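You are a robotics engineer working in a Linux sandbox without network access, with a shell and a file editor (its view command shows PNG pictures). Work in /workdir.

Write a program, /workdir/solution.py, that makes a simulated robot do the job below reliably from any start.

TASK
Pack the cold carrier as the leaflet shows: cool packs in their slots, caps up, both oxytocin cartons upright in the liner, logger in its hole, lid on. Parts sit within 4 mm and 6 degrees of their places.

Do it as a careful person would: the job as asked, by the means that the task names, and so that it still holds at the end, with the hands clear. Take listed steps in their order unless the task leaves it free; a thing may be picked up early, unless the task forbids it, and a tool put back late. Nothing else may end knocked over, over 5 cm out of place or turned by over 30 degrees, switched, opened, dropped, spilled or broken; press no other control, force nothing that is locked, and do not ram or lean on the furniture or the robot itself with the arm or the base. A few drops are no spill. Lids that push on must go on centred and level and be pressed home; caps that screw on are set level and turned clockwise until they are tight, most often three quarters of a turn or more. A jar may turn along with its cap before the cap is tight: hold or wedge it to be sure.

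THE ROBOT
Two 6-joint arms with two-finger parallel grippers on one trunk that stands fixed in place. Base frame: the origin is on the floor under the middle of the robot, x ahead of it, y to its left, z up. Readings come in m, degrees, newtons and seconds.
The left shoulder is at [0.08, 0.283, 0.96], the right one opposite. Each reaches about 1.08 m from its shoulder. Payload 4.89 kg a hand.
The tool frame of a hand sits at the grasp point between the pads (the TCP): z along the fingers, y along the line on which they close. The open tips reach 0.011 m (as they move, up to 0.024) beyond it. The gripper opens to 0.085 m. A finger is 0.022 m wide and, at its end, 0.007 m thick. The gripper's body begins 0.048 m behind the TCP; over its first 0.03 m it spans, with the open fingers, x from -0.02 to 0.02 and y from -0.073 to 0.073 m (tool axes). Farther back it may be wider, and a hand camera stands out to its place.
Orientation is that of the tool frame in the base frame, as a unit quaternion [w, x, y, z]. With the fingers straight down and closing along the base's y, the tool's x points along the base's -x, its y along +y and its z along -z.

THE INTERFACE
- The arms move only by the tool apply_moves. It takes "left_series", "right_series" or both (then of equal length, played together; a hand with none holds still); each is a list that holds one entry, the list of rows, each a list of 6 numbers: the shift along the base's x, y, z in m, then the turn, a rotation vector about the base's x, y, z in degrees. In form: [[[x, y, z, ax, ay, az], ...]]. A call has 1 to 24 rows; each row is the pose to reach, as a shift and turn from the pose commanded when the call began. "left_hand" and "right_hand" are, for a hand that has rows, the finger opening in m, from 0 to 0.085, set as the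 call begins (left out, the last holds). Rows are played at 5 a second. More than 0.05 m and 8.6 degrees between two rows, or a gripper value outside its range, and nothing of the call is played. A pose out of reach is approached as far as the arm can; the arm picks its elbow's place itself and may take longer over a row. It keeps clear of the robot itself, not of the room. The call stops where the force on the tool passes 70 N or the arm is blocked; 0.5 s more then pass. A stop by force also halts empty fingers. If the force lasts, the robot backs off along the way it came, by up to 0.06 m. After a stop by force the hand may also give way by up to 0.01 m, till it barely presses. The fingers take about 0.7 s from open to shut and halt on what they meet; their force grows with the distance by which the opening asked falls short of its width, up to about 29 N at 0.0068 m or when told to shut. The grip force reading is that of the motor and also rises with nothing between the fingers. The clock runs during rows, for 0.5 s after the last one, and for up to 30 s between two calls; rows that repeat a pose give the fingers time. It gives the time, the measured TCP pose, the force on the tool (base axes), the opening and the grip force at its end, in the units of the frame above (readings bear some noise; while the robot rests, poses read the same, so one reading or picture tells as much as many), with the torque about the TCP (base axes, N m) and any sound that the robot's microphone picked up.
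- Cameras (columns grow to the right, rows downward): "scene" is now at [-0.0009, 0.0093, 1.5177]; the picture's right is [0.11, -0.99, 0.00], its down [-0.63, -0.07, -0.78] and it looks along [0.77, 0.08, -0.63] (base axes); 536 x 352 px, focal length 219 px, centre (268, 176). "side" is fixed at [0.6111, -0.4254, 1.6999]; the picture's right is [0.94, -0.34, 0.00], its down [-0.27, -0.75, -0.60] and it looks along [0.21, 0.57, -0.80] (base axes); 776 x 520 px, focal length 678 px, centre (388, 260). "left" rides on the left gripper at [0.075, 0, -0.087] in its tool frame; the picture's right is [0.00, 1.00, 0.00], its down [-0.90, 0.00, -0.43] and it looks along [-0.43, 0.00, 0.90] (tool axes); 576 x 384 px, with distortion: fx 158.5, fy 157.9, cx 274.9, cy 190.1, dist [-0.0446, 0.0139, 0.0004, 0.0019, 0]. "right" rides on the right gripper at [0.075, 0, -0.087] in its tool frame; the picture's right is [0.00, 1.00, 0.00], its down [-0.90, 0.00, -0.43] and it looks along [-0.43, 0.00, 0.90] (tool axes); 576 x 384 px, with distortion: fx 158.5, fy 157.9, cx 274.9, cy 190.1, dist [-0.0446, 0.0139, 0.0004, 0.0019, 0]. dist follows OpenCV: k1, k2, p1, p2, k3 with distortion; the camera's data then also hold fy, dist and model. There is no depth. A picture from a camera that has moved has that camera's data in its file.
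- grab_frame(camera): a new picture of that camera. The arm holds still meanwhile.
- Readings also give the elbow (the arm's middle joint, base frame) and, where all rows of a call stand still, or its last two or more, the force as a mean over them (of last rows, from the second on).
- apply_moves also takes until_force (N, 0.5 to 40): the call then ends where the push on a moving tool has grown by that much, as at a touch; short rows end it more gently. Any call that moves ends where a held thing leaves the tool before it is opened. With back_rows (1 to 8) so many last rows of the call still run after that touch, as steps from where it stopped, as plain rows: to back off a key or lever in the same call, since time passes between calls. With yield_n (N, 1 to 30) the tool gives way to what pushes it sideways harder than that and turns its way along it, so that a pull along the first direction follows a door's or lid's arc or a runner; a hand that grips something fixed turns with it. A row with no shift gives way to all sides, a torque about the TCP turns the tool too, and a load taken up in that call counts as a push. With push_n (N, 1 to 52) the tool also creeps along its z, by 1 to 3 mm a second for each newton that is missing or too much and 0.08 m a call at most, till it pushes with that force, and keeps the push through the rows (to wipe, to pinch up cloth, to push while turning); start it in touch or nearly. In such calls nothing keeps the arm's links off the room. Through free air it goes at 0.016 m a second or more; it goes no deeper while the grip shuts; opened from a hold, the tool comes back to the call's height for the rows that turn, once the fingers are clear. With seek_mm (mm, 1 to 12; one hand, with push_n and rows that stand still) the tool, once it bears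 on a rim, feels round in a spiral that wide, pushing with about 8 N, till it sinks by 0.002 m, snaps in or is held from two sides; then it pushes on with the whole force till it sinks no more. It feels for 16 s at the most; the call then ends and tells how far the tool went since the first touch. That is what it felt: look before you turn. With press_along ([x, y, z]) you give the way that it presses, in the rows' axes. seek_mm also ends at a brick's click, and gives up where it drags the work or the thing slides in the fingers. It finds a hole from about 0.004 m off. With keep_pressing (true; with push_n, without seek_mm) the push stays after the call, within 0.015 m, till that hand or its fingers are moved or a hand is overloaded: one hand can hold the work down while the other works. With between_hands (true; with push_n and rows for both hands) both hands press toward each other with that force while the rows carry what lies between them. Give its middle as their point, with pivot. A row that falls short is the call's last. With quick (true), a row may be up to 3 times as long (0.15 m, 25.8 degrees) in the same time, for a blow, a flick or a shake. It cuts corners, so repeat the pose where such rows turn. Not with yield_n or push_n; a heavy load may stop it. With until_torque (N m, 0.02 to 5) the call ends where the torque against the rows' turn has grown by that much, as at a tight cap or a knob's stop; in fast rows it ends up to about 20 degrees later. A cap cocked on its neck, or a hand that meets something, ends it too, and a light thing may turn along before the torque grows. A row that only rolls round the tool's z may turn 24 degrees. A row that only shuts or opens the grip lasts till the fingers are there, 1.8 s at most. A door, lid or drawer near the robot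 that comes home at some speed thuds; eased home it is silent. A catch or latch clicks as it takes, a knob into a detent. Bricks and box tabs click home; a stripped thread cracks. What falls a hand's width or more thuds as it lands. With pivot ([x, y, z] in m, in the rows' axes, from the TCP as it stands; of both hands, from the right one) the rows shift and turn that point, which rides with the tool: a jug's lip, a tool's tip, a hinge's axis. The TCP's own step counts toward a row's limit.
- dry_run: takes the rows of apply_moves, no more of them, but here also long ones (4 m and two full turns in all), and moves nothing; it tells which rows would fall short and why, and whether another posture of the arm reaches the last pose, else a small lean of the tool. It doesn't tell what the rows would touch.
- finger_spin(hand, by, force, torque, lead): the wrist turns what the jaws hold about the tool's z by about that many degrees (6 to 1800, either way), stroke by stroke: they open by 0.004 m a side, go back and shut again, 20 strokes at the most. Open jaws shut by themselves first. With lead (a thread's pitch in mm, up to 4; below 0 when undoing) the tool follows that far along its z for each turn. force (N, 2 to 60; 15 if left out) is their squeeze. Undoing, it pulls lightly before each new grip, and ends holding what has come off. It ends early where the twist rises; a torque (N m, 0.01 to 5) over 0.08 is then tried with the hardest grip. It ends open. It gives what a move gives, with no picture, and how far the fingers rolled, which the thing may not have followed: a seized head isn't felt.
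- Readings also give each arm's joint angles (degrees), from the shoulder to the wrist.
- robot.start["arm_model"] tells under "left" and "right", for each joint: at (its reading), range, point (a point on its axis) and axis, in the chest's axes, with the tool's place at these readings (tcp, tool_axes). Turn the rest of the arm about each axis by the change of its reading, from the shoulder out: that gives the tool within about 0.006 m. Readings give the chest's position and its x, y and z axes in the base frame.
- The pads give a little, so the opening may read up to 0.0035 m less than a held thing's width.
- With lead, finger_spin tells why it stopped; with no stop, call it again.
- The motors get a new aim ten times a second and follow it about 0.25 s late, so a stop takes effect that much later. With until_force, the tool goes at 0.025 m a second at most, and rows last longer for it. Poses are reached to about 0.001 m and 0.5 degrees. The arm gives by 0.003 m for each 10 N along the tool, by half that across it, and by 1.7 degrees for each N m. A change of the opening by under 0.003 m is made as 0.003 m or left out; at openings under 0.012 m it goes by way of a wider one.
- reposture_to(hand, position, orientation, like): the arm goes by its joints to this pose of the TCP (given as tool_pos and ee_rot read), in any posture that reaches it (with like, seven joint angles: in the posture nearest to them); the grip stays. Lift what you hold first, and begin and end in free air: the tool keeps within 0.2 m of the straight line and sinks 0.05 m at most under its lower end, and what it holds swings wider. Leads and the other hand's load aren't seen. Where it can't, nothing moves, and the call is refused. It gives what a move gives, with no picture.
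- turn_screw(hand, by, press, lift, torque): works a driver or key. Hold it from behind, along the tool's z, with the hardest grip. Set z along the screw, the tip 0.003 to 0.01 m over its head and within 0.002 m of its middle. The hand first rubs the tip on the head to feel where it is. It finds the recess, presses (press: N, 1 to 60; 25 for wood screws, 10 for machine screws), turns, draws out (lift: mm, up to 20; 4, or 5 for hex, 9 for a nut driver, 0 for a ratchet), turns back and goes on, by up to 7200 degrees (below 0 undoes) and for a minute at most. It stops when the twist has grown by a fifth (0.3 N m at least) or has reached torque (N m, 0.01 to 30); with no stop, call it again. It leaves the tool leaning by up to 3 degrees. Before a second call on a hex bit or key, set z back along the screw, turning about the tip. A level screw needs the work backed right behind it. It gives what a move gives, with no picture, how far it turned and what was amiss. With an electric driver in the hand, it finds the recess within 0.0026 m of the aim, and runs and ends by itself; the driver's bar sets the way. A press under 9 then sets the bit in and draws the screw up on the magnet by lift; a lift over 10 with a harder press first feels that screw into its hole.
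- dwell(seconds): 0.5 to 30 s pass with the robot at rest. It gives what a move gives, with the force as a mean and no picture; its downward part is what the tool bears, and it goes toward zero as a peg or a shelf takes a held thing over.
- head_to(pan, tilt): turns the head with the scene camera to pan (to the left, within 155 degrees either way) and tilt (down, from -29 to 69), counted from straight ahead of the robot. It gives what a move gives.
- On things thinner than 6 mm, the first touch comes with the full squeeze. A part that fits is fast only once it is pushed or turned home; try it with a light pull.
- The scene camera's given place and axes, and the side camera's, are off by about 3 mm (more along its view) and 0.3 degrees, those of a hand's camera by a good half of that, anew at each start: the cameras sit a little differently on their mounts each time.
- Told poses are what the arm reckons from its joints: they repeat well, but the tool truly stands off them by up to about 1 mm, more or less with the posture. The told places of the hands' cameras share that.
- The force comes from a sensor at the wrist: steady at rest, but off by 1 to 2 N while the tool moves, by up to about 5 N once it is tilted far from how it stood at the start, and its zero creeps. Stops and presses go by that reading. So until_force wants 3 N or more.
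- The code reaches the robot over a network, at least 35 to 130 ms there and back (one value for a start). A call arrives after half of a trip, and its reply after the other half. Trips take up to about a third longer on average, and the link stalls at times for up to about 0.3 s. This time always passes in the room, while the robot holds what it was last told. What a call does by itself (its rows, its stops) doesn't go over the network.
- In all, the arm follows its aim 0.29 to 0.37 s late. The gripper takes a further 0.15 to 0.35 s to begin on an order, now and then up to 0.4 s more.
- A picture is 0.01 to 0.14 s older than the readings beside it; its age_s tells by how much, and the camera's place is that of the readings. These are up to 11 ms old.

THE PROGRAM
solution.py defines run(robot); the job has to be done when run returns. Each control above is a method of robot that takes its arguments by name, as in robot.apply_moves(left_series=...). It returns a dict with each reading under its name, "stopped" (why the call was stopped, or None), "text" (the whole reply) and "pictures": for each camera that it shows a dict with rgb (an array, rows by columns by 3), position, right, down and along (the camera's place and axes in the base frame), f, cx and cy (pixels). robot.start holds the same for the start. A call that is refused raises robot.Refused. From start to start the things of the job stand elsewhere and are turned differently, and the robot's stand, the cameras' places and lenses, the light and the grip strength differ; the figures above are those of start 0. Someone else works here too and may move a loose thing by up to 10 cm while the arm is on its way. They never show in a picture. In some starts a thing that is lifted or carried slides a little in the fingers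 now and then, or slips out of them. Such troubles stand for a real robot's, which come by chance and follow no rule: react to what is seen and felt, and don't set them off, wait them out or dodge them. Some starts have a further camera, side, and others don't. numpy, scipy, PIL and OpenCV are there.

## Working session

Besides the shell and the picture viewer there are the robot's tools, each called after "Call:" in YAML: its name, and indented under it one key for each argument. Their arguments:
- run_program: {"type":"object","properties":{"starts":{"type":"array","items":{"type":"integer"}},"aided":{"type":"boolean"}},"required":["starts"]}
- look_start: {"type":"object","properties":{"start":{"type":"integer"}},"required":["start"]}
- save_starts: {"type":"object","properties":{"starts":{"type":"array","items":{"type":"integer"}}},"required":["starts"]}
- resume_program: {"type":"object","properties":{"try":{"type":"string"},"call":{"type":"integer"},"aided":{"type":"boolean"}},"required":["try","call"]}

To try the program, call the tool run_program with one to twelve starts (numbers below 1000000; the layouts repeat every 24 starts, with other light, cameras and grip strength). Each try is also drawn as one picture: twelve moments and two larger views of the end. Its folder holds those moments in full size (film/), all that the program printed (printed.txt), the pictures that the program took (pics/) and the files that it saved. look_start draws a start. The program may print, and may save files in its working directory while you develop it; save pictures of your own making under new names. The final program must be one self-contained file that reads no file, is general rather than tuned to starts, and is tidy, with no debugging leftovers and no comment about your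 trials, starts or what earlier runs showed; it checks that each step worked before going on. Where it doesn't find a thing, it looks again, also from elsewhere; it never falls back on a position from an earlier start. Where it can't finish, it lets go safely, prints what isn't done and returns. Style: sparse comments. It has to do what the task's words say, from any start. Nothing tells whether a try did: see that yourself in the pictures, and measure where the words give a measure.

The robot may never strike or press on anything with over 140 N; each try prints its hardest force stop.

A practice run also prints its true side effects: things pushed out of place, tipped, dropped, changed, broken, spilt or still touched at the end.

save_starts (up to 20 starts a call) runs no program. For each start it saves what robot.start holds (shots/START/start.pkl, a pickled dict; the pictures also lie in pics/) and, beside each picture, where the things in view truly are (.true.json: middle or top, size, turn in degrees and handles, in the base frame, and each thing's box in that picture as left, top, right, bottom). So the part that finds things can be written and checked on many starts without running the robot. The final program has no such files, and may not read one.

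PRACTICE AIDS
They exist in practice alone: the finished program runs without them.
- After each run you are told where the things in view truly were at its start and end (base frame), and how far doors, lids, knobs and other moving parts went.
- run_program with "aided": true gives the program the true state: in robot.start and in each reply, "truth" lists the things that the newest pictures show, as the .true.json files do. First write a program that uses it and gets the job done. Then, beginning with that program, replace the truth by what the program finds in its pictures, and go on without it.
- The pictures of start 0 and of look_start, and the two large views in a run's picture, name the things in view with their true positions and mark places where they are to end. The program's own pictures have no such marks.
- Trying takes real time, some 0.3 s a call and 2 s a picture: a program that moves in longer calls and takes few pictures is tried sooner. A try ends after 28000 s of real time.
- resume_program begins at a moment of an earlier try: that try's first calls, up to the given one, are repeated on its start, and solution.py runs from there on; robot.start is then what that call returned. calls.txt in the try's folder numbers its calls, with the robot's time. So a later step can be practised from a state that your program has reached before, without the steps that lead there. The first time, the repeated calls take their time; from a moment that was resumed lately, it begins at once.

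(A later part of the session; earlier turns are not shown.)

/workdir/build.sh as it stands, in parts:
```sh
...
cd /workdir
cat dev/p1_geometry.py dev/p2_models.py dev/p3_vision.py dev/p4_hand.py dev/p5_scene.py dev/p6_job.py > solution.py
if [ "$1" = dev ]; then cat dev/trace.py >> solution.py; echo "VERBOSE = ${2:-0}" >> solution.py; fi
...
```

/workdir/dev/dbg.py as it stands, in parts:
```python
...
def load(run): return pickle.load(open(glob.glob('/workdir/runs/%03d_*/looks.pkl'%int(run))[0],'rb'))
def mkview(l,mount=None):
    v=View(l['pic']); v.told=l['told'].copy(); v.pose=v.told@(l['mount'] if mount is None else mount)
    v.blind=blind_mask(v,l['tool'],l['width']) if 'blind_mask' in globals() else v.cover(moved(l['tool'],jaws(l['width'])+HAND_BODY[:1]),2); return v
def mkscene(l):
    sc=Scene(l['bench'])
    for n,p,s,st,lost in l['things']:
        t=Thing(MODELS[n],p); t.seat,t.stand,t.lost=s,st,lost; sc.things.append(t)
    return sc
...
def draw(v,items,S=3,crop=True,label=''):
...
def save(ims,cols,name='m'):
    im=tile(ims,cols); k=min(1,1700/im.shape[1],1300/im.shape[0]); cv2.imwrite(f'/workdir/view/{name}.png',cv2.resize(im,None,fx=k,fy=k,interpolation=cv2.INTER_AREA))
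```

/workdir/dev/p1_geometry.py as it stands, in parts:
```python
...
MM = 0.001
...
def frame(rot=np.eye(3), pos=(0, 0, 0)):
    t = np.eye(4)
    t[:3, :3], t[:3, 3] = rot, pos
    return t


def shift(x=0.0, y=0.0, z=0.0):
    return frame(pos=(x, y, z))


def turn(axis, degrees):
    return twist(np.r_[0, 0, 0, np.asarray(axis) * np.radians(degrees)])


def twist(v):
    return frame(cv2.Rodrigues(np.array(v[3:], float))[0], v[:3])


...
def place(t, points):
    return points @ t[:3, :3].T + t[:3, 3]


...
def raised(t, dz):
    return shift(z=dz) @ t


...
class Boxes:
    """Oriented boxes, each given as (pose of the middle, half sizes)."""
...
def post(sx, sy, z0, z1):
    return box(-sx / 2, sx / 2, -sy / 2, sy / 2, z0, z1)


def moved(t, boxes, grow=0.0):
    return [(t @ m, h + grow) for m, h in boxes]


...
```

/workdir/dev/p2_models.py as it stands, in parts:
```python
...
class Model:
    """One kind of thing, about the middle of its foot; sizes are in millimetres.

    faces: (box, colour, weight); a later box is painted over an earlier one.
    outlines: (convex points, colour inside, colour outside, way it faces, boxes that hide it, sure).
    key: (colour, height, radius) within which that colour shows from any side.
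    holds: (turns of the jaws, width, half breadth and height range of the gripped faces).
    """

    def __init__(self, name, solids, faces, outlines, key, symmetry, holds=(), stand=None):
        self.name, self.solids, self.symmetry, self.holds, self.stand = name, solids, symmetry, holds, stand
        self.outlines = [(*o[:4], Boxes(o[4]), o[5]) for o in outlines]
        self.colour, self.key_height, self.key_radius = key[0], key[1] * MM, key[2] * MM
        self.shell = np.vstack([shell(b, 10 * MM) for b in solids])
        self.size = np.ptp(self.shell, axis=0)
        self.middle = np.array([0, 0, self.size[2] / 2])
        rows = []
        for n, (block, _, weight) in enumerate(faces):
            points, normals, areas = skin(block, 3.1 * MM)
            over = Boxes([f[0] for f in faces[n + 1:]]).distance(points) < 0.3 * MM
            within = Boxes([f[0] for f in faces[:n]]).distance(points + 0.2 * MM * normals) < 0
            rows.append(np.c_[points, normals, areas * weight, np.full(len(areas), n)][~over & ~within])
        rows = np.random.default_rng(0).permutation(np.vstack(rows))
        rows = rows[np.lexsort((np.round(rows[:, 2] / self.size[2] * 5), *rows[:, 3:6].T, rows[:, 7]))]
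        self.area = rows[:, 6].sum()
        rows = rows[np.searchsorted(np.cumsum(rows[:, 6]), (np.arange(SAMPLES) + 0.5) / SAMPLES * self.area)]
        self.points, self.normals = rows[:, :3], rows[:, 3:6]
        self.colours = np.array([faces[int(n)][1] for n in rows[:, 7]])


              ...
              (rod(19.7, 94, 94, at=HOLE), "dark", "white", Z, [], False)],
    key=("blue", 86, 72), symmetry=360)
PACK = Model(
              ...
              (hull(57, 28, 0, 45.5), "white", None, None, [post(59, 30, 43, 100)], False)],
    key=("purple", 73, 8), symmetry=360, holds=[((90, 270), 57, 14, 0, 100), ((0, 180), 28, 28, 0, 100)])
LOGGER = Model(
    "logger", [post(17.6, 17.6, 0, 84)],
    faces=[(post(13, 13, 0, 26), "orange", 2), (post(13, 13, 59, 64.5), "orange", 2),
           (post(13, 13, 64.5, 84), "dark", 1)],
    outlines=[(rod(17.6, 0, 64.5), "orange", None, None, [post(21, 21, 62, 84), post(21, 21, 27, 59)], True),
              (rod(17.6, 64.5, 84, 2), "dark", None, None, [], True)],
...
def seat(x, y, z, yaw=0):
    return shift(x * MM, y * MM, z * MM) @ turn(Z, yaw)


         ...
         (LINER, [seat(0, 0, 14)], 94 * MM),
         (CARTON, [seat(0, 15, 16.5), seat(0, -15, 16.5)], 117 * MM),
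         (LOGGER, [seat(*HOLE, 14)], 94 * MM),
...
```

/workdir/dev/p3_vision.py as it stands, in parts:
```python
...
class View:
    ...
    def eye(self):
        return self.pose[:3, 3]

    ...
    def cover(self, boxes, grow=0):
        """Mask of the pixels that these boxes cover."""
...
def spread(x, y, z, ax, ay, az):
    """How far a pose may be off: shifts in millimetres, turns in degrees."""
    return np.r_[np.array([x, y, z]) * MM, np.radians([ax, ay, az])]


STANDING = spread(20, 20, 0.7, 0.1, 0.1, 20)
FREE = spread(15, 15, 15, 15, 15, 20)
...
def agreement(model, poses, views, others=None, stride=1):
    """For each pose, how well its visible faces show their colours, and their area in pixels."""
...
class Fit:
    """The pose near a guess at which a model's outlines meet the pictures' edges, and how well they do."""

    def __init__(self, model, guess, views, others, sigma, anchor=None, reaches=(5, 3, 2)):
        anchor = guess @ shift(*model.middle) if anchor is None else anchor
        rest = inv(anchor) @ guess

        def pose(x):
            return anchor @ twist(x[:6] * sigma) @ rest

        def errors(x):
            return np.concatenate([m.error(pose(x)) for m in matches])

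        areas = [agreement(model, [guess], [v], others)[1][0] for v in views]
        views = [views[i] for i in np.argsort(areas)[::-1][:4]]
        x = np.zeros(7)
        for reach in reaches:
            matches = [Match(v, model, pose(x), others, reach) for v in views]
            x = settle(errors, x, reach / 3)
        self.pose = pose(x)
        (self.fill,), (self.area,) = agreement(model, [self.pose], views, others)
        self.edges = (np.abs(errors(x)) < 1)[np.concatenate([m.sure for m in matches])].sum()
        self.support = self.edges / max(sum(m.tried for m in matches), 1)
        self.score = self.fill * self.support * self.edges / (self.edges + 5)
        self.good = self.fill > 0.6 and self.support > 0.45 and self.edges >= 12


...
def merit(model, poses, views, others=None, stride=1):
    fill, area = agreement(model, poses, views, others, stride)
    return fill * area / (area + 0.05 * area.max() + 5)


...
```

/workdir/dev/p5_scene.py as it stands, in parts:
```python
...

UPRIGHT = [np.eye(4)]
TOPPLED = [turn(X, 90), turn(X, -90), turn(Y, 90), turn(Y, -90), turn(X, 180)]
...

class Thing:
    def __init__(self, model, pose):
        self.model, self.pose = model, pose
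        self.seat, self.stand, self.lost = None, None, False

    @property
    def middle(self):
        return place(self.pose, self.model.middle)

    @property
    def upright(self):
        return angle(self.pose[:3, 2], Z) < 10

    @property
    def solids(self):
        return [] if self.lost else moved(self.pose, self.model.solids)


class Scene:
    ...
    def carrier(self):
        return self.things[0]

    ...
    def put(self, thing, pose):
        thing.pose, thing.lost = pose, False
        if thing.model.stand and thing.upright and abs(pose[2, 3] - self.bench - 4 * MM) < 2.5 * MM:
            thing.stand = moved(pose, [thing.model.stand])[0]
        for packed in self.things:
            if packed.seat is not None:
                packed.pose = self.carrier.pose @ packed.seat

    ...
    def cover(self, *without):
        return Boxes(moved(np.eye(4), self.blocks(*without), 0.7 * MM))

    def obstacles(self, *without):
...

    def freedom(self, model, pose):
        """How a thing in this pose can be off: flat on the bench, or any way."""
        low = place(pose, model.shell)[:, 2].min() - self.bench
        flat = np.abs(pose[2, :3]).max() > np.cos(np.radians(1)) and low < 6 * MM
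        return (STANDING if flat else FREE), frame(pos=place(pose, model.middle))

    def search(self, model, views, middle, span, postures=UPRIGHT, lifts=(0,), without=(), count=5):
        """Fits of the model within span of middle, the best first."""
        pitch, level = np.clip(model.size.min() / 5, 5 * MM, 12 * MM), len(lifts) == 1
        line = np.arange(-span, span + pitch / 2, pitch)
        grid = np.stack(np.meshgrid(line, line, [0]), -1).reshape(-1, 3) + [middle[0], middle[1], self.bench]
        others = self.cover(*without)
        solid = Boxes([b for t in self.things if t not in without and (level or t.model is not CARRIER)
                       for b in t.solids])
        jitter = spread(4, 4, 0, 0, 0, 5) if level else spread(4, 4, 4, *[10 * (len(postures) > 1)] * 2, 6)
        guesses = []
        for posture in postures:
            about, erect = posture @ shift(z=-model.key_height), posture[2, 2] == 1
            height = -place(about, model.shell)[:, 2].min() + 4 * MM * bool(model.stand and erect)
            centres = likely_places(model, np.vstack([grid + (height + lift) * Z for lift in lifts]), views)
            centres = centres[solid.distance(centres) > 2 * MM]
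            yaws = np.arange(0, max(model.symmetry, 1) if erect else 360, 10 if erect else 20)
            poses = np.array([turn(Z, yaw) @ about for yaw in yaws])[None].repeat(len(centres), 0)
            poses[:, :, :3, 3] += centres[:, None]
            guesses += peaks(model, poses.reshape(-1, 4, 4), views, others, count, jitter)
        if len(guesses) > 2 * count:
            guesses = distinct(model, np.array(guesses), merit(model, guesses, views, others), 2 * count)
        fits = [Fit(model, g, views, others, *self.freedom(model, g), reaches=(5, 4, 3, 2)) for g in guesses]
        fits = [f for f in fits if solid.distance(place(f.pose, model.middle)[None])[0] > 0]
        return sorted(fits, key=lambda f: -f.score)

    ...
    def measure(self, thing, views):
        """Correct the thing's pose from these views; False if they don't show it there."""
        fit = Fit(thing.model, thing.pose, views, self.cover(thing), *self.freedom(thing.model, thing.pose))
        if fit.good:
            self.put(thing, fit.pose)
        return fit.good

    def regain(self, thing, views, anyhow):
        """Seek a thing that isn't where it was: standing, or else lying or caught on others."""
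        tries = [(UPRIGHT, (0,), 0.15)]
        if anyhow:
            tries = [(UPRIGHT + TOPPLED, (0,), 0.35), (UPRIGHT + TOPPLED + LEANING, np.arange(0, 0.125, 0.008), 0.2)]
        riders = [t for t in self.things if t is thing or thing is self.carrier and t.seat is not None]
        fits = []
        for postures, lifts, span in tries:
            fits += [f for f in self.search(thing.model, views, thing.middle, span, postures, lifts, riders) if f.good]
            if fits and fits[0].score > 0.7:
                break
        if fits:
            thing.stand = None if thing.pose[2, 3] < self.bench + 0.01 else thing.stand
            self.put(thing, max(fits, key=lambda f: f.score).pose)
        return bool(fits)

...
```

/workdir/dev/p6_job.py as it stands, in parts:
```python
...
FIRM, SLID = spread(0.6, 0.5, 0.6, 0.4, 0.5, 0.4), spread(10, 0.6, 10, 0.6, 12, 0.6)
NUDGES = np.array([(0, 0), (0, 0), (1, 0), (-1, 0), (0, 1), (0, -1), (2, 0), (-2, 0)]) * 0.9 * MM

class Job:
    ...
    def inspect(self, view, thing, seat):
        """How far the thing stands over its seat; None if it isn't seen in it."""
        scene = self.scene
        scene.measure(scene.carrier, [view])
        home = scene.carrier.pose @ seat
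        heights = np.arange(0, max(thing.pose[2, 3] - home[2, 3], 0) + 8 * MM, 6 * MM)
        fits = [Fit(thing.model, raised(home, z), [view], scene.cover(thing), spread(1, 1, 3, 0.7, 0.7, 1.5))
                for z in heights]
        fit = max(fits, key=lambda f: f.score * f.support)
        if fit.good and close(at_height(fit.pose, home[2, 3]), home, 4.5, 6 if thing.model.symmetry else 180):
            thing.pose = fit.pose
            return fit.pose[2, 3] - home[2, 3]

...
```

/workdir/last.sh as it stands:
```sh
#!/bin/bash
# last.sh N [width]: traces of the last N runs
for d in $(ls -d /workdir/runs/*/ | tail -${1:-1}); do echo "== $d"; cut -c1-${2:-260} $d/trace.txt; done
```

```bash
cd /workdir && ./last.sh 1 | head -130
```

```text
== /workdir/runs/010_start0/
   22 #13 calib left [-0.3  1.8 -0.4] [0.03, 0.3, 0.14] ('0.8509', 'err [-0.5 -0.5  0.9] yaw 0.1 tilt 0.0/0')
   50 #25 calib right [ 1.3  0.6 -2.7] [0.3, 0.01, -0.32] ('0.8504', 'err [-0.   0.   0.4] yaw 90.3 tilt 0.1/0')
   67 #34 collect lid True 2.2s ['err [ 0.4  0.1 -0.3] yaw 0.2 tilt 0.1/0'] ['0.88/0.78', '0.67/0.18', '0.75/0.09', '0.73/0.09']
   67 #34 collect liner True 0.3s ['err [ 1.2 -0.2 -0.7] yaw 0.3 tilt 0.1/0'] ['0.92/0.78']
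   67 #34 collect carton True 2.6s ['err [ 1.7 -0.2 -1. ] yaw -0.5 tilt 0.1/0', 'err [-0.2  0.6 -0.6] yaw 0.2 tilt 0.0/0'] ['0.91/0.93', '0.90/0.85', '0.90/0.80', '0.90/0.80', '0.82/0.61']
   67 #34 collect cool pack True 2.7s ['err [-1.  -0.3  0.2] yaw 0.1 tilt 0.1/0', 'err [-0.9  0.   0.3] yaw -0.6 tilt 0.1/0', 'err [-0.8 -0.8  0.4] yaw -0.1 tilt 0.1/0', 'err [-0.3  0.5 -0.1] yaw 1.4 tilt 0.1/0'] ['0.93/0.67', '0.92/0.61', '0.92/0.61', '0.92/0
   67 #34 collect logger False 0.7s [] ['0.49/0.76', '0.50/0.74', '0.48/0.73', '0.43/0.20']
   91 #43 collect lid True 0.0s ['err [ 0.4  0.1 -0.3] yaw 0.2 tilt 0.1/0'] []
   91 #43 collect liner True 0.0s ['err [ 1.2 -0.2 -0.7] yaw 0.3 tilt 0.1/0'] []
   91 #43 collect carton True 0.0s ['err [ 1.7 -0.2 -1. ] yaw -0.5 tilt 0.1/0', 'err [-0.2  0.6 -0.6] yaw 0.2 tilt 0.0/0'] []
   91 #43 collect cool pack True 0.0s ['err [-1.  -0.3  0.2] yaw 0.1 tilt 0.1/0', 'err [-0.9  0.   0.3] yaw -0.6 tilt 0.1/0', 'err [-0.8 -0.8  0.4] yaw -0.1 tilt 0.1/0', 'err [-0.3  0.5 -0.1] yaw 1.4 tilt 0.1/0'] []
   91 #43 collect logger False 0.6s [] ['0.49/0.74', '0.47/0.73']
  109 #53 collect lid True 0.0s ['err [ 0.4  0.1 -0.3] yaw 0.2 tilt 0.1/0'] []
  109 #53 collect liner True 0.0s ['err [ 1.2 -0.2 -0.7] yaw 0.3 tilt 0.1/0'] []
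  109 #53 collect carton True 0.0s ['err [ 1.7 -0.2 -1. ] yaw -0.5 tilt 0.1/0', 'err [-0.2  0.6 -0.6] yaw 0.2 tilt 0.0/0'] []
  109 #53 collect cool pack True 0.0s ['err [-1.  -0.3  0.2] yaw 0.1 tilt 0.1/0', 'err [-0.9  0.   0.3] yaw -0.6 tilt 0.1/0', 'err [-0.8 -0.8  0.4] yaw -0.1 tilt 0.1/0', 'err [-0.3  0.5 -0.1] yaw 1.4 tilt 0.1/0'] []
  109 #53 collect logger False 0.5s [] ['0.47/0.79', '0.46/0.77']
  135 #65 collect lid True 0.0s ['err [ 0.4  0.1 -0.3] yaw 0.2 tilt 0.1/0'] []
  135 #65 collect liner True 0.0s ['err [ 1.2 -0.2 -0.7] yaw 0.3 tilt 0.1/0'] []
  135 #65 collect carton True 0.0s ['err [ 1.7 -0.2 -1. ] yaw -0.5 tilt 0.1/0', 'err [-0.2  0.6 -0.6] yaw 0.2 tilt 0.0/0'] []
  135 #65 collect cool pack True 0.0s ['err [-1.  -0.3  0.2] yaw 0.1 tilt 0.1/0', 'err [-0.9  0.   0.3] yaw -0.6 tilt 0.1/0', 'err [-0.8 -0.8  0.4] yaw -0.1 tilt 0.1/0', 'err [-0.3  0.5 -0.1] yaw 1.4 tilt 0.1/0'] []
  135 #65 collect logger False 0.6s [] ['0.41/0.78', '0.36/0.79', '0.35/0.76']
  146 #69   measure cool pack d 0.18 fill 0.95 sup 0.71 n 36 err [-0.1 -1.1 -0.5] yaw -0.0 tilt 0.1/0
  146 #69   measure carrier d 0.26 fill 0.93 sup 0.63 n 149 err [ 0.  -0.   0.2] yaw 90.1 tilt 0.1/0
  146 #69   measure cool pack d 0.21 fill 0.95 sup 0.72 n 29 err [-0.1  0.1 -0.5] yaw -0.3 tilt 0.1/0
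  150 #72   measure cool pack d 0.15 fill 0.97 sup 0.81 n 59 err [-0.2 -0.8 -0.5] yaw -0.7 tilt 0.1/0
  155 #74 fetched cool pack ('left', 'cost 0.7 w 64.0/82 tilt -0', array([ 0.,  0., 94.]))
  158 #76   held fill 0.96 sup 0.96 n 68 loose [0.3 0.  0.1] [-0.2  0.3  0.2] took [ 0.3 -0.  -0. ] 2 err [ 0.4 -0.1 -0.9] yaw -0.2 tilt 0.4/0
  161 #79   held fill 0.96 sup 0.99 n 69 loose [-0.2 -0.2  0.5] [0.1 0.1 0.1] took [-0.1 -0.1  0.2] 2 err [ 0.2 -0.4 -0.8] yaw 0.3 tilt 0.3/0
  168 #81 release cool pack [46.8 -0.5 19.2]
  171 #84   measure carrier d 0.20 fill 0.80 sup 0.98 n 377 err [-0.6 -0.   1. ] yaw 90.0 tilt 0.2/0
  171 #84 inspect cool pack -0.7 [46.1  0.4 13.3] fill 0.96 sup 0.97 n 31 err [-0.7 -0.8  0.2] yaw 0.5 tilt 0.2/0
  173 #86   measure cool pack d 0.20 fill 0.97 sup 0.76 n 34 err [-0.3 -0.1 -0.8] yaw -0.5 tilt 0.1/0
  173 #86   measure cool pack d 0.22 fill 0.95 sup 0.57 n 23 err [-0.1 -0.1 -0.5] yaw 0.3 tilt 0.2/0
  178 #89   measure cool pack d 0.15 fill 0.97 sup 0.81 n 58 err [ 0.1 -0.1 -0.7] yaw -0.7 tilt 0.1/0
  183 #91 fetched cool pack ('left', 'cost 0.7 w 64.0/82 tilt -0', array([ 0.,  0., 94.]))
  185 #93   held fill 0.95 sup 0.93 n 68 loose [ 0.9  0.2 -0.4] [-0.2  0.4  0.2] took [ 0.8  0.  -0.2] 2 err [ 0.5 -0.2 -1.1] yaw 0.3 tilt 0.3/0
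  189 #96   held fill 0.96 sup 0.92 n 67 loose [ 0.1  0.1 -0.6] [-0.1  0.1  0.1] took [-0.   0.2 -0.3] 2 err [0.2 0.3 0.2] yaw -0.7 tilt 0.1/1
  196 #98 release cool pack [-47.8   0.2  20.5]
  199 #101   measure carrier d 0.23 fill 0.82 sup 0.81 n 131 err [0.  0.2 0.2] yaw 90.1 tilt 0.1/0
  199 #101 inspect cool pack 0.7 [-47.9   0.5  14.7] fill 0.94 sup 0.94 n 31 err [-0.6 -0.3  0.9] yaw 0.1 tilt 0.0/0
  202 #103   measure cool pack d 0.20 fill 0.97 sup 0.72 n 33 err [-0.1 -0.2 -0.6] yaw 0.1 tilt 0.1/0
  206 #106   measure cool pack d 0.15 fill 0.97 sup 0.78 n 58 err [-0.1 -0.4 -0.3] yaw -0.4 tilt 0.1/0
  211 #108 fetched cool pack ('left', 'cost 0.8 w 64.0/82 tilt -0', array([ 0.,  0., 94.]))
  214 #110   held fill 0.94 sup 0.97 n 68 loose [ 0.  -0.2  0.8] [-0.   0.4  0.3] took [ 0.3 -0.2  0.1] 2 err [ 0.  -0.6 -0.3] yaw 0.2 tilt 0.2/0
  218 #113   held fill 0.94 sup 0.97 n 69 loose [-0.3 -0.2  1. ] [ 0.1  0.4 -0.2] took [ 0.  -0.2  0.2] 2 err [-0.3 -1.2 -0.7] yaw -0.2 tilt 0.4/0
  225 #115 release cool pack [  0.5 -46.5  18.6]
  228 #118   measure carrier d 0.20 fill 0.73 sup 0.95 n 299 err [-0.   0.1  1.1] yaw 90.1 tilt 0.3/0
  228 #118 inspect cool pack -0.7 [ -0.  -47.1  13.3] fill 0.96 sup 0.94 n 31 err [-0.9 -1.   0.1] yaw 1.8 tilt 0.4/0
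  232 #120   measure cool pack d 0.20 fill 0.95 sup 0.94 n 46 err [-0.4 -0.7 -0.6] yaw 0.4 tilt 0.1/0
  237 #123   measure cool pack d 0.15 fill 0.96 sup 0.96 n 75 err [-0.2 -0.7 -0.4] yaw -0.4 tilt 0.1/0
  242 #125 fetched cool pack ('left', 'cost 1.2 w 64.0/82 tilt 5', array([ 0. ,  0.7, 93.9]))
  245 #127   held fill 0.95 sup 0.62 n 45 loose [ 1.2  0.6 -1.8] [-0.5 -0.1  0.4] took [ 0.5  0.6 -0.3] 2 err [ 0.  -0.5  0.2] yaw -0.0 tilt 0.4/0
  246 #129   held fill 0.95 sup 0.60 n 44 loose [ 0.6  0.5 -1.2] [-0.3 -0.2  0.3] took [ 0.1  0.3 -0.1] 2 err [ 0.2 -0.2  0. ] yaw -0.2 tilt 0.6/0
  250 #132   held fill 0.96 sup 0.80 n 60 loose [-0.4 -0.6  1.8] [0.2 0.8 0.2] took [ 0.1 -0.5  0.2] 2 err [-0.2 -0.3 -1. ] yaw 0.3 tilt 0.5/1
  257 #134 release cool pack [ 0.2 47.  22. ]
  260 #137 inspect cool pack -0.8 [-0.1 46.8 13.2] fill 0.90 sup 0.85 n 137 err [-0.3 -0.2  0.5] yaw -0.3 tilt 0.4/0
  270 #142   measure liner d 0.17 fill 0.96 sup 0.92 n 120 err [ 0.2 -1.6 -2.5] yaw 0.6 tilt 0.1/0
  276 #144 fetched liner ('left', 'cost 6.4 w 65.9/84 tilt 5', array([ 0. , 20.3, 93.3]))
  282 #147   held fill 0.98 sup 0.97 n 102 loose [ 0.8 -0.1 -2.2] [-0.2  1.   0.4] took [-0.1 -0.1 -1.5] 2 err [-0.8  0.8 -0.9] yaw 0.6 tilt 0.4/0
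  282 #147   measure carrier d 0.28 fill 0.71 sup 0.75 n 129 err [-0.5  1.2  1.2] yaw 90.3 tilt 0.5/0
  283 #149   held fill 0.98 sup 0.99 n 104 loose [ 0.9  0.2 -0.7] [-0.2  0.9  0.1] took [ 0.5  0.2 -0.4] 2 err [-0.8  1.2 -0.4] yaw 0.5 tilt 0.3/1
  283 #149   measure carrier d 0.28 fill 0.71 sup 0.74 n 127 err [-0.3  1.2  1.5] yaw 90.3 tilt 0.5/0
  287 #152   held fill 0.98 sup 0.99 n 82 loose [ 0.8  0.1 -0.6] [-0.1  1.  -0.1] took [ 0.1  0.1 -0.2] 2 err [-0.2  0.3 -0.4] yaw 0.1 tilt 0.4/1
  287 #152   measure carrier d 0.25 fill 0.71 sup 0.76 n 143 err [-0.3  1.2  2. ] yaw 90.0 tilt 0.5/0
  293 #154 release liner [-0.5  0.2 41.4]
  293 #155    TRUE MOVE liner cup [0.737, 0.084, 0.937] [0.737, 0.084, 0.907] 0
  296 #157   measure carrier d 0.22 fill 0.70 sup 0.68 n 131 err [-0.1  1.8  2.2] yaw 90.0 tilt 0.4/0
  296 #157 inspect liner -2.9 [-0.3 -0.4 11.1] fill 0.95 sup 0.93 n 51 err [-0.3  1.4 -0.7] yaw 0.6 tilt 0.4/0
  305 #160   measure carrier d 0.32 fill 0.67 sup 0.92 n 116 err [ 0.8 -1.5  1.1] yaw 90.1 tilt 0.4/0
  310 #163   measure carton d 0.16 fill 0.98 sup 0.96 n 50 err [ 1.4  0.7 -1.1] yaw -0.5 tilt 0.1/0
  315 #165 fetched carton ('right', 'cost 3.4 w 27.3/46 tilt 10', array([ -2.4,   0. , 103.6]))
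  318 #167   held fill 0.99 sup 0.97 n 30 loose [ 0.  -0.3  0.6] [ 0.4  0.2 -0.1] took [ 0.  -0.1  0.2] 2 err [ 1.4  0.9 -1.4] yaw 0.3 tilt 0.3/0
  319 #169   held fill 0.99 sup 0.97 n 30 loose [-0.  -0.2  0.3] [ 0.1  0.1 -0. ] took [ 0.  -0.2  0.1] 2 err [ 1.3  1.  -1.8] yaw 0.2 tilt 0.3/0
  322 #172   held fill 0.99 sup 0.97 n 30 loose [-0.   0.   0.1] [0.  0.  0.2] took [0.  0.  0.1] 2 err [ 1.5  0.2 -1.6] yaw 0.2 tilt 0.5/1
  329 #174 release carton [  0.3 -15.2  40.5]
  332 #177 inspect carton 2.2 [ -0.2 -15.6  18.6] fill 0.96 sup 1.00 n 24 err [-0.6  0.3  0.7] yaw -0.1 tilt 0.1/0
  335 #179   measure carrier d 0.24 fill 0.65 sup 0.95 n 76 err [-0.6 -0.9  1.4] yaw 90.0 tilt 0.2/0
  335 #179   measure lid d 0.29 fill 0.84 sup 0.80 n 74 err [0.  0.4 0.5] yaw 0.2 tilt 0.1/0
  341 #182   measure carton d 0.15 fill 0.91 sup 0.84 n 71 err [ 2.1  0.5 -1.4] yaw 0.3 tilt 0.0/0
  346 #184 fetched carton ('right', 'cost 3.8 w 55.6/75 tilt 20', array([-0. , -3.2, 98.8]))
  349 #186   held fill 0.91 sup 0.84 n 58 loose [ 0.4  0.2 -1. ] [-0.1 -0.1 -0.3] took [ 0.3  0.2 -0.5] 2 err [-0.   2.4 -0.9] yaw -0.2 tilt 0.2/0
  349 #186   measure carrier d 0.26 fill 0.70 sup 0.74 n 181 err [0.5 1.7 1.5] yaw 90.2 tilt 0.2/0
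  351 #188   held fill 0.92 sup 0.86 n 59 loose [ 0.   0.2 -0.4] [-0.1 -0.2 -0.1] took [-0.   0.1 -0.1] 2 err [-0.4  2.1 -1.3] yaw 0.4 tilt 0.3/0
  351 #188   measure carrier d 0.26 fill 0.72 sup 0.76 n 188 err [0.2 1.6 1.6] yaw 90.4 tilt 0.2/0
  354 #191   held fill 0.92 sup 0.78 n 54 loose [ 0.2  0.3 -0.1] [ 0.1  0.1 -0. ] took [ 0.1  0.3 -0.1] 2 err [-0.6  1.7 -1.2] yaw 0.5 tilt 0.6/1
  354 #191   measure carrier d 0.25 fill 0.71 sup 0.75 n 198 err [0.2 1.6 1.9] yaw 90.2 tilt 0.2/0
  360 #193 release carton [ 0.7 15.  40.2]
  364 #196   measure carrier d 0.21 fill 0.70 sup 0.74 n 208 err [0.4 1.6 1.7] yaw 90.1 tilt 0.1/0
  364 #196 inspect carton -2.3 [ 0.2 13.5 14.2] fill 0.70 sup 0.74 n 208 err [-0.8  0.9 -2.2] yaw 0.3 tilt 0.9/0
  364 #196 end
```

```bash
cd /workdir && python - <<'E'
s=open('dev/p5_scene.py').read()
old=s[s.index("    def freedom(self"):s.index("    def search(")]
new='''    def fit(self, model, guess, views, without=(), reaches=(5, 3, 2)):
        """Fit a thing as resting flat on the bench or in its stand if it nearly does, else as free."""
        middle, blocks, sigma = place(guess, model.middle), self.blocks(*without), FREE
        axis = guess[:3, np.abs(guess[2, :3]).argmax()]
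        flat = twist(np.r_[0, 0, 0, np.cross(axis * np.sign(axis[2]), Z)]) @ frame(guess[:3, :3])
        flat = frame(pos=middle) @ flat @ shift(*-model.middle)
        low = place(flat, model.shell)[:, 2].min() - self.bench
        if abs(axis[2]) > np.cos(np.radians(2.5)) and abs(low - 2 * MM) < 5 * MM:
            stands = bool(model.stand) and flat[2, 2] > 0.9 and low > 2 * MM
            guess, sigma = raised(flat, stands * STAND_FLOOR - low), RESTING
            blocks += moved(guess, [model.stand] * stands)
        return Fit(model, guess, views, shade(blocks), sigma, frame(pos=middle), reaches)

'''
s=s.replace(old,new)
s=s.replace('''        return Boxes(moved(np.eye(4), self.blocks(*without), 0.7 * MM))
''','''        return shade(self.blocks(*without))
''')
s=s.replace('''class Thing:''','''def shade(blocks):
    return Boxes(moved(np.eye(4), blocks, 0.7 * MM))


class Thing:''')
s=s.replace("UPRIGHT = [np","STAND_FLOOR = 4 * MM\nUPRIGHT = [np")
s=s.replace("abs(pose[2, 3] - self.bench - 4 * MM) < 2.5 * MM","abs(pose[2, 3] - self.bench - STAND_FLOOR) < 2.5 * MM")
s=s.replace("+ 4 * MM * bool(model.stand and erect)","+ STAND_FLOOR * bool(model.stand and erect)")
s=s.replace('''        fits = [Fit(model, g, views, others, *self.freedom(model, g), reaches=(5, 4, 3, 2)) for g in guesses]
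''','''        fits = []
        for guess in guesses:
            fit = self.fit(model, guess, views, without, (5, 4, 3))
            twins = [fit.pose @ turn(Z, a) for a in model.twins]
            fits.append(self.fit(model, twins[merit(model, twins, views, others).argmax()], views, without, (3, 2)))
''')
s=s.replace('''        fit = Fit(thing.model, thing.pose, views, self.cover(thing), *self.freedom(thing.model, thing.pose))
''','''        fit = self.fit(thing.model, thing.pose, views, [thing])
''')
open('dev/p5_scene.py','w').write(s)
s=open('dev/p3_vision.py').read()
s=s.replace("STANDING = spread(20, 20, 0.7, 0.1, 0.1, 20)","RESTING = spread(20, 20, 0.8, 0.1, 0.1, 20)")
s=s.replace('''sigma, anchor=None, reaches=(5, 3, 2)):
        anchor = guess @ shift(*model.middle) if anchor is None else anchor
''','''sigma, anchor, reaches=(5, 3, 2)):
''')
open('dev/p3_vision.py','w').write(s)
s=open('dev/p2_models.py').read()
s=s.replace('''    holds: (turns''','''    symmetry: the turn after which it is the same again; twins: turns at which its outline is.
    holds: (turns''')
s=s.replace('''key, symmetry, holds=(), stand=None):
        self.name, self.solids, self.symmetry, self.holds, self.stand = name, solids, symmetry, holds, stand
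''','''key, symmetry, twins=(0,), holds=(), stand=None):
        self.name, self.solids, self.holds, self.stand = name, solids, holds, stand
        self.symmetry, self.twins = symmetry, twins
''')
s=s.replace('symmetry=360)','symmetry=360, twins=(0, 90, 180, 270))').replace('symmetry=360, holds=','symmetry=360, twins=(0, 180),\n    holds=')
s=s.replace("[seat(0, 15, 16.5), seat(0, -15, 16.5)], 117 * MM","[seat(0, 15, 18), seat(0, -15, 18)], 118 * MM")
s=s.replace('''[(post(13, 13, 0, 26), "orange", 2), (post(13, 13, 59, 64.5), "orange", 2),
           (post(13, 13, 64.5, 84), "dark", 1)]''','''[(post(13, 13, 0, 26), "orange", 1), (post(13, 13, 26, 59), "white", 0),
           (post(13, 13, 59, 64.5), "orange", 1), (post(13, 13, 64.5, 84), "dark", 1)]''')
open('dev/p2_models.py','w').write(s)
s=open('dev/p6_job.py').read()
s=s.replace('''        fits = [Fit(thing.model, raised(home, z), [view], scene.cover(thing), spread(1, 1, 3, 0.7, 0.7, 1.5))
                for z in heights]
''','''        fits = [Fit(thing.model, raised(home, z), [view], scene.cover(thing), SEATED, raised(home, z + 0.05))
                for z in heights]
''').replace("NUDGES =","SEATED = spread(1, 1, 3, 0.7, 0.7, 1.5)\nNUDGES =")
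open('dev/p6_job.py','w').write(s)
E
cat > t.py <<'E'
exec(open('dev/dbg.py').read())
L=load(10); sc=mkscene(L[-1]); sc=mkscene([l for l in L if l['call']>66][0]); ims=[]
mo={h:[l for l in L if l['hand']==h][-1]['mount'] for h in('left','right')}
V=[mkview(l,mo[l['hand']]) for l in L[:14]]
t0=time.time(); F=sc.search(LOGGER,V,sc.carrier.middle,0.4); print([(f.fill,f.support,f.edges,f.pose[:3,3]*1e3) for f in F],time.time()-t0)
G=F[0].pose
for v in V:
    o=shade(sc.blocks()+moved(G,[LOGGER.stand])); a=agreement(LOGGER,[G],[v],o)[:,0]
    if a[1]>5:
        ims.append(draw(v,[(LOGGER,G,o)],5,label='%.2f %d'%tuple(a)))
        v.img=np.dstack([v.maps['orange'],v.maps['dark'],v.maps['white']*.4]); v.maps=dict(v.maps); ims.append(draw(v,[(LOGGER,G,o)],5))
save(ims,10)
E
python t.py
```

```text
Traceback (most recent call last):
  File "/workdir/t.py", line 5, in <module>
    t0=time.time(); F=sc.search(LOGGER,V,sc.carrier.middle,0.4); print([(f.fill,f.support,f.edges,f.pose[:3,3]*1e3) for f in F],time.time()-t0)
                      ~~~~~~~~~^^^^^^^^^^^^^^^^^^^^^^^^^^^^^^^^
  File "<string>", line 110, in search
  File "<string>", line 84, in fit
TypeError: can't multiply sequence by non-int of type 'numpy.bool'
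```

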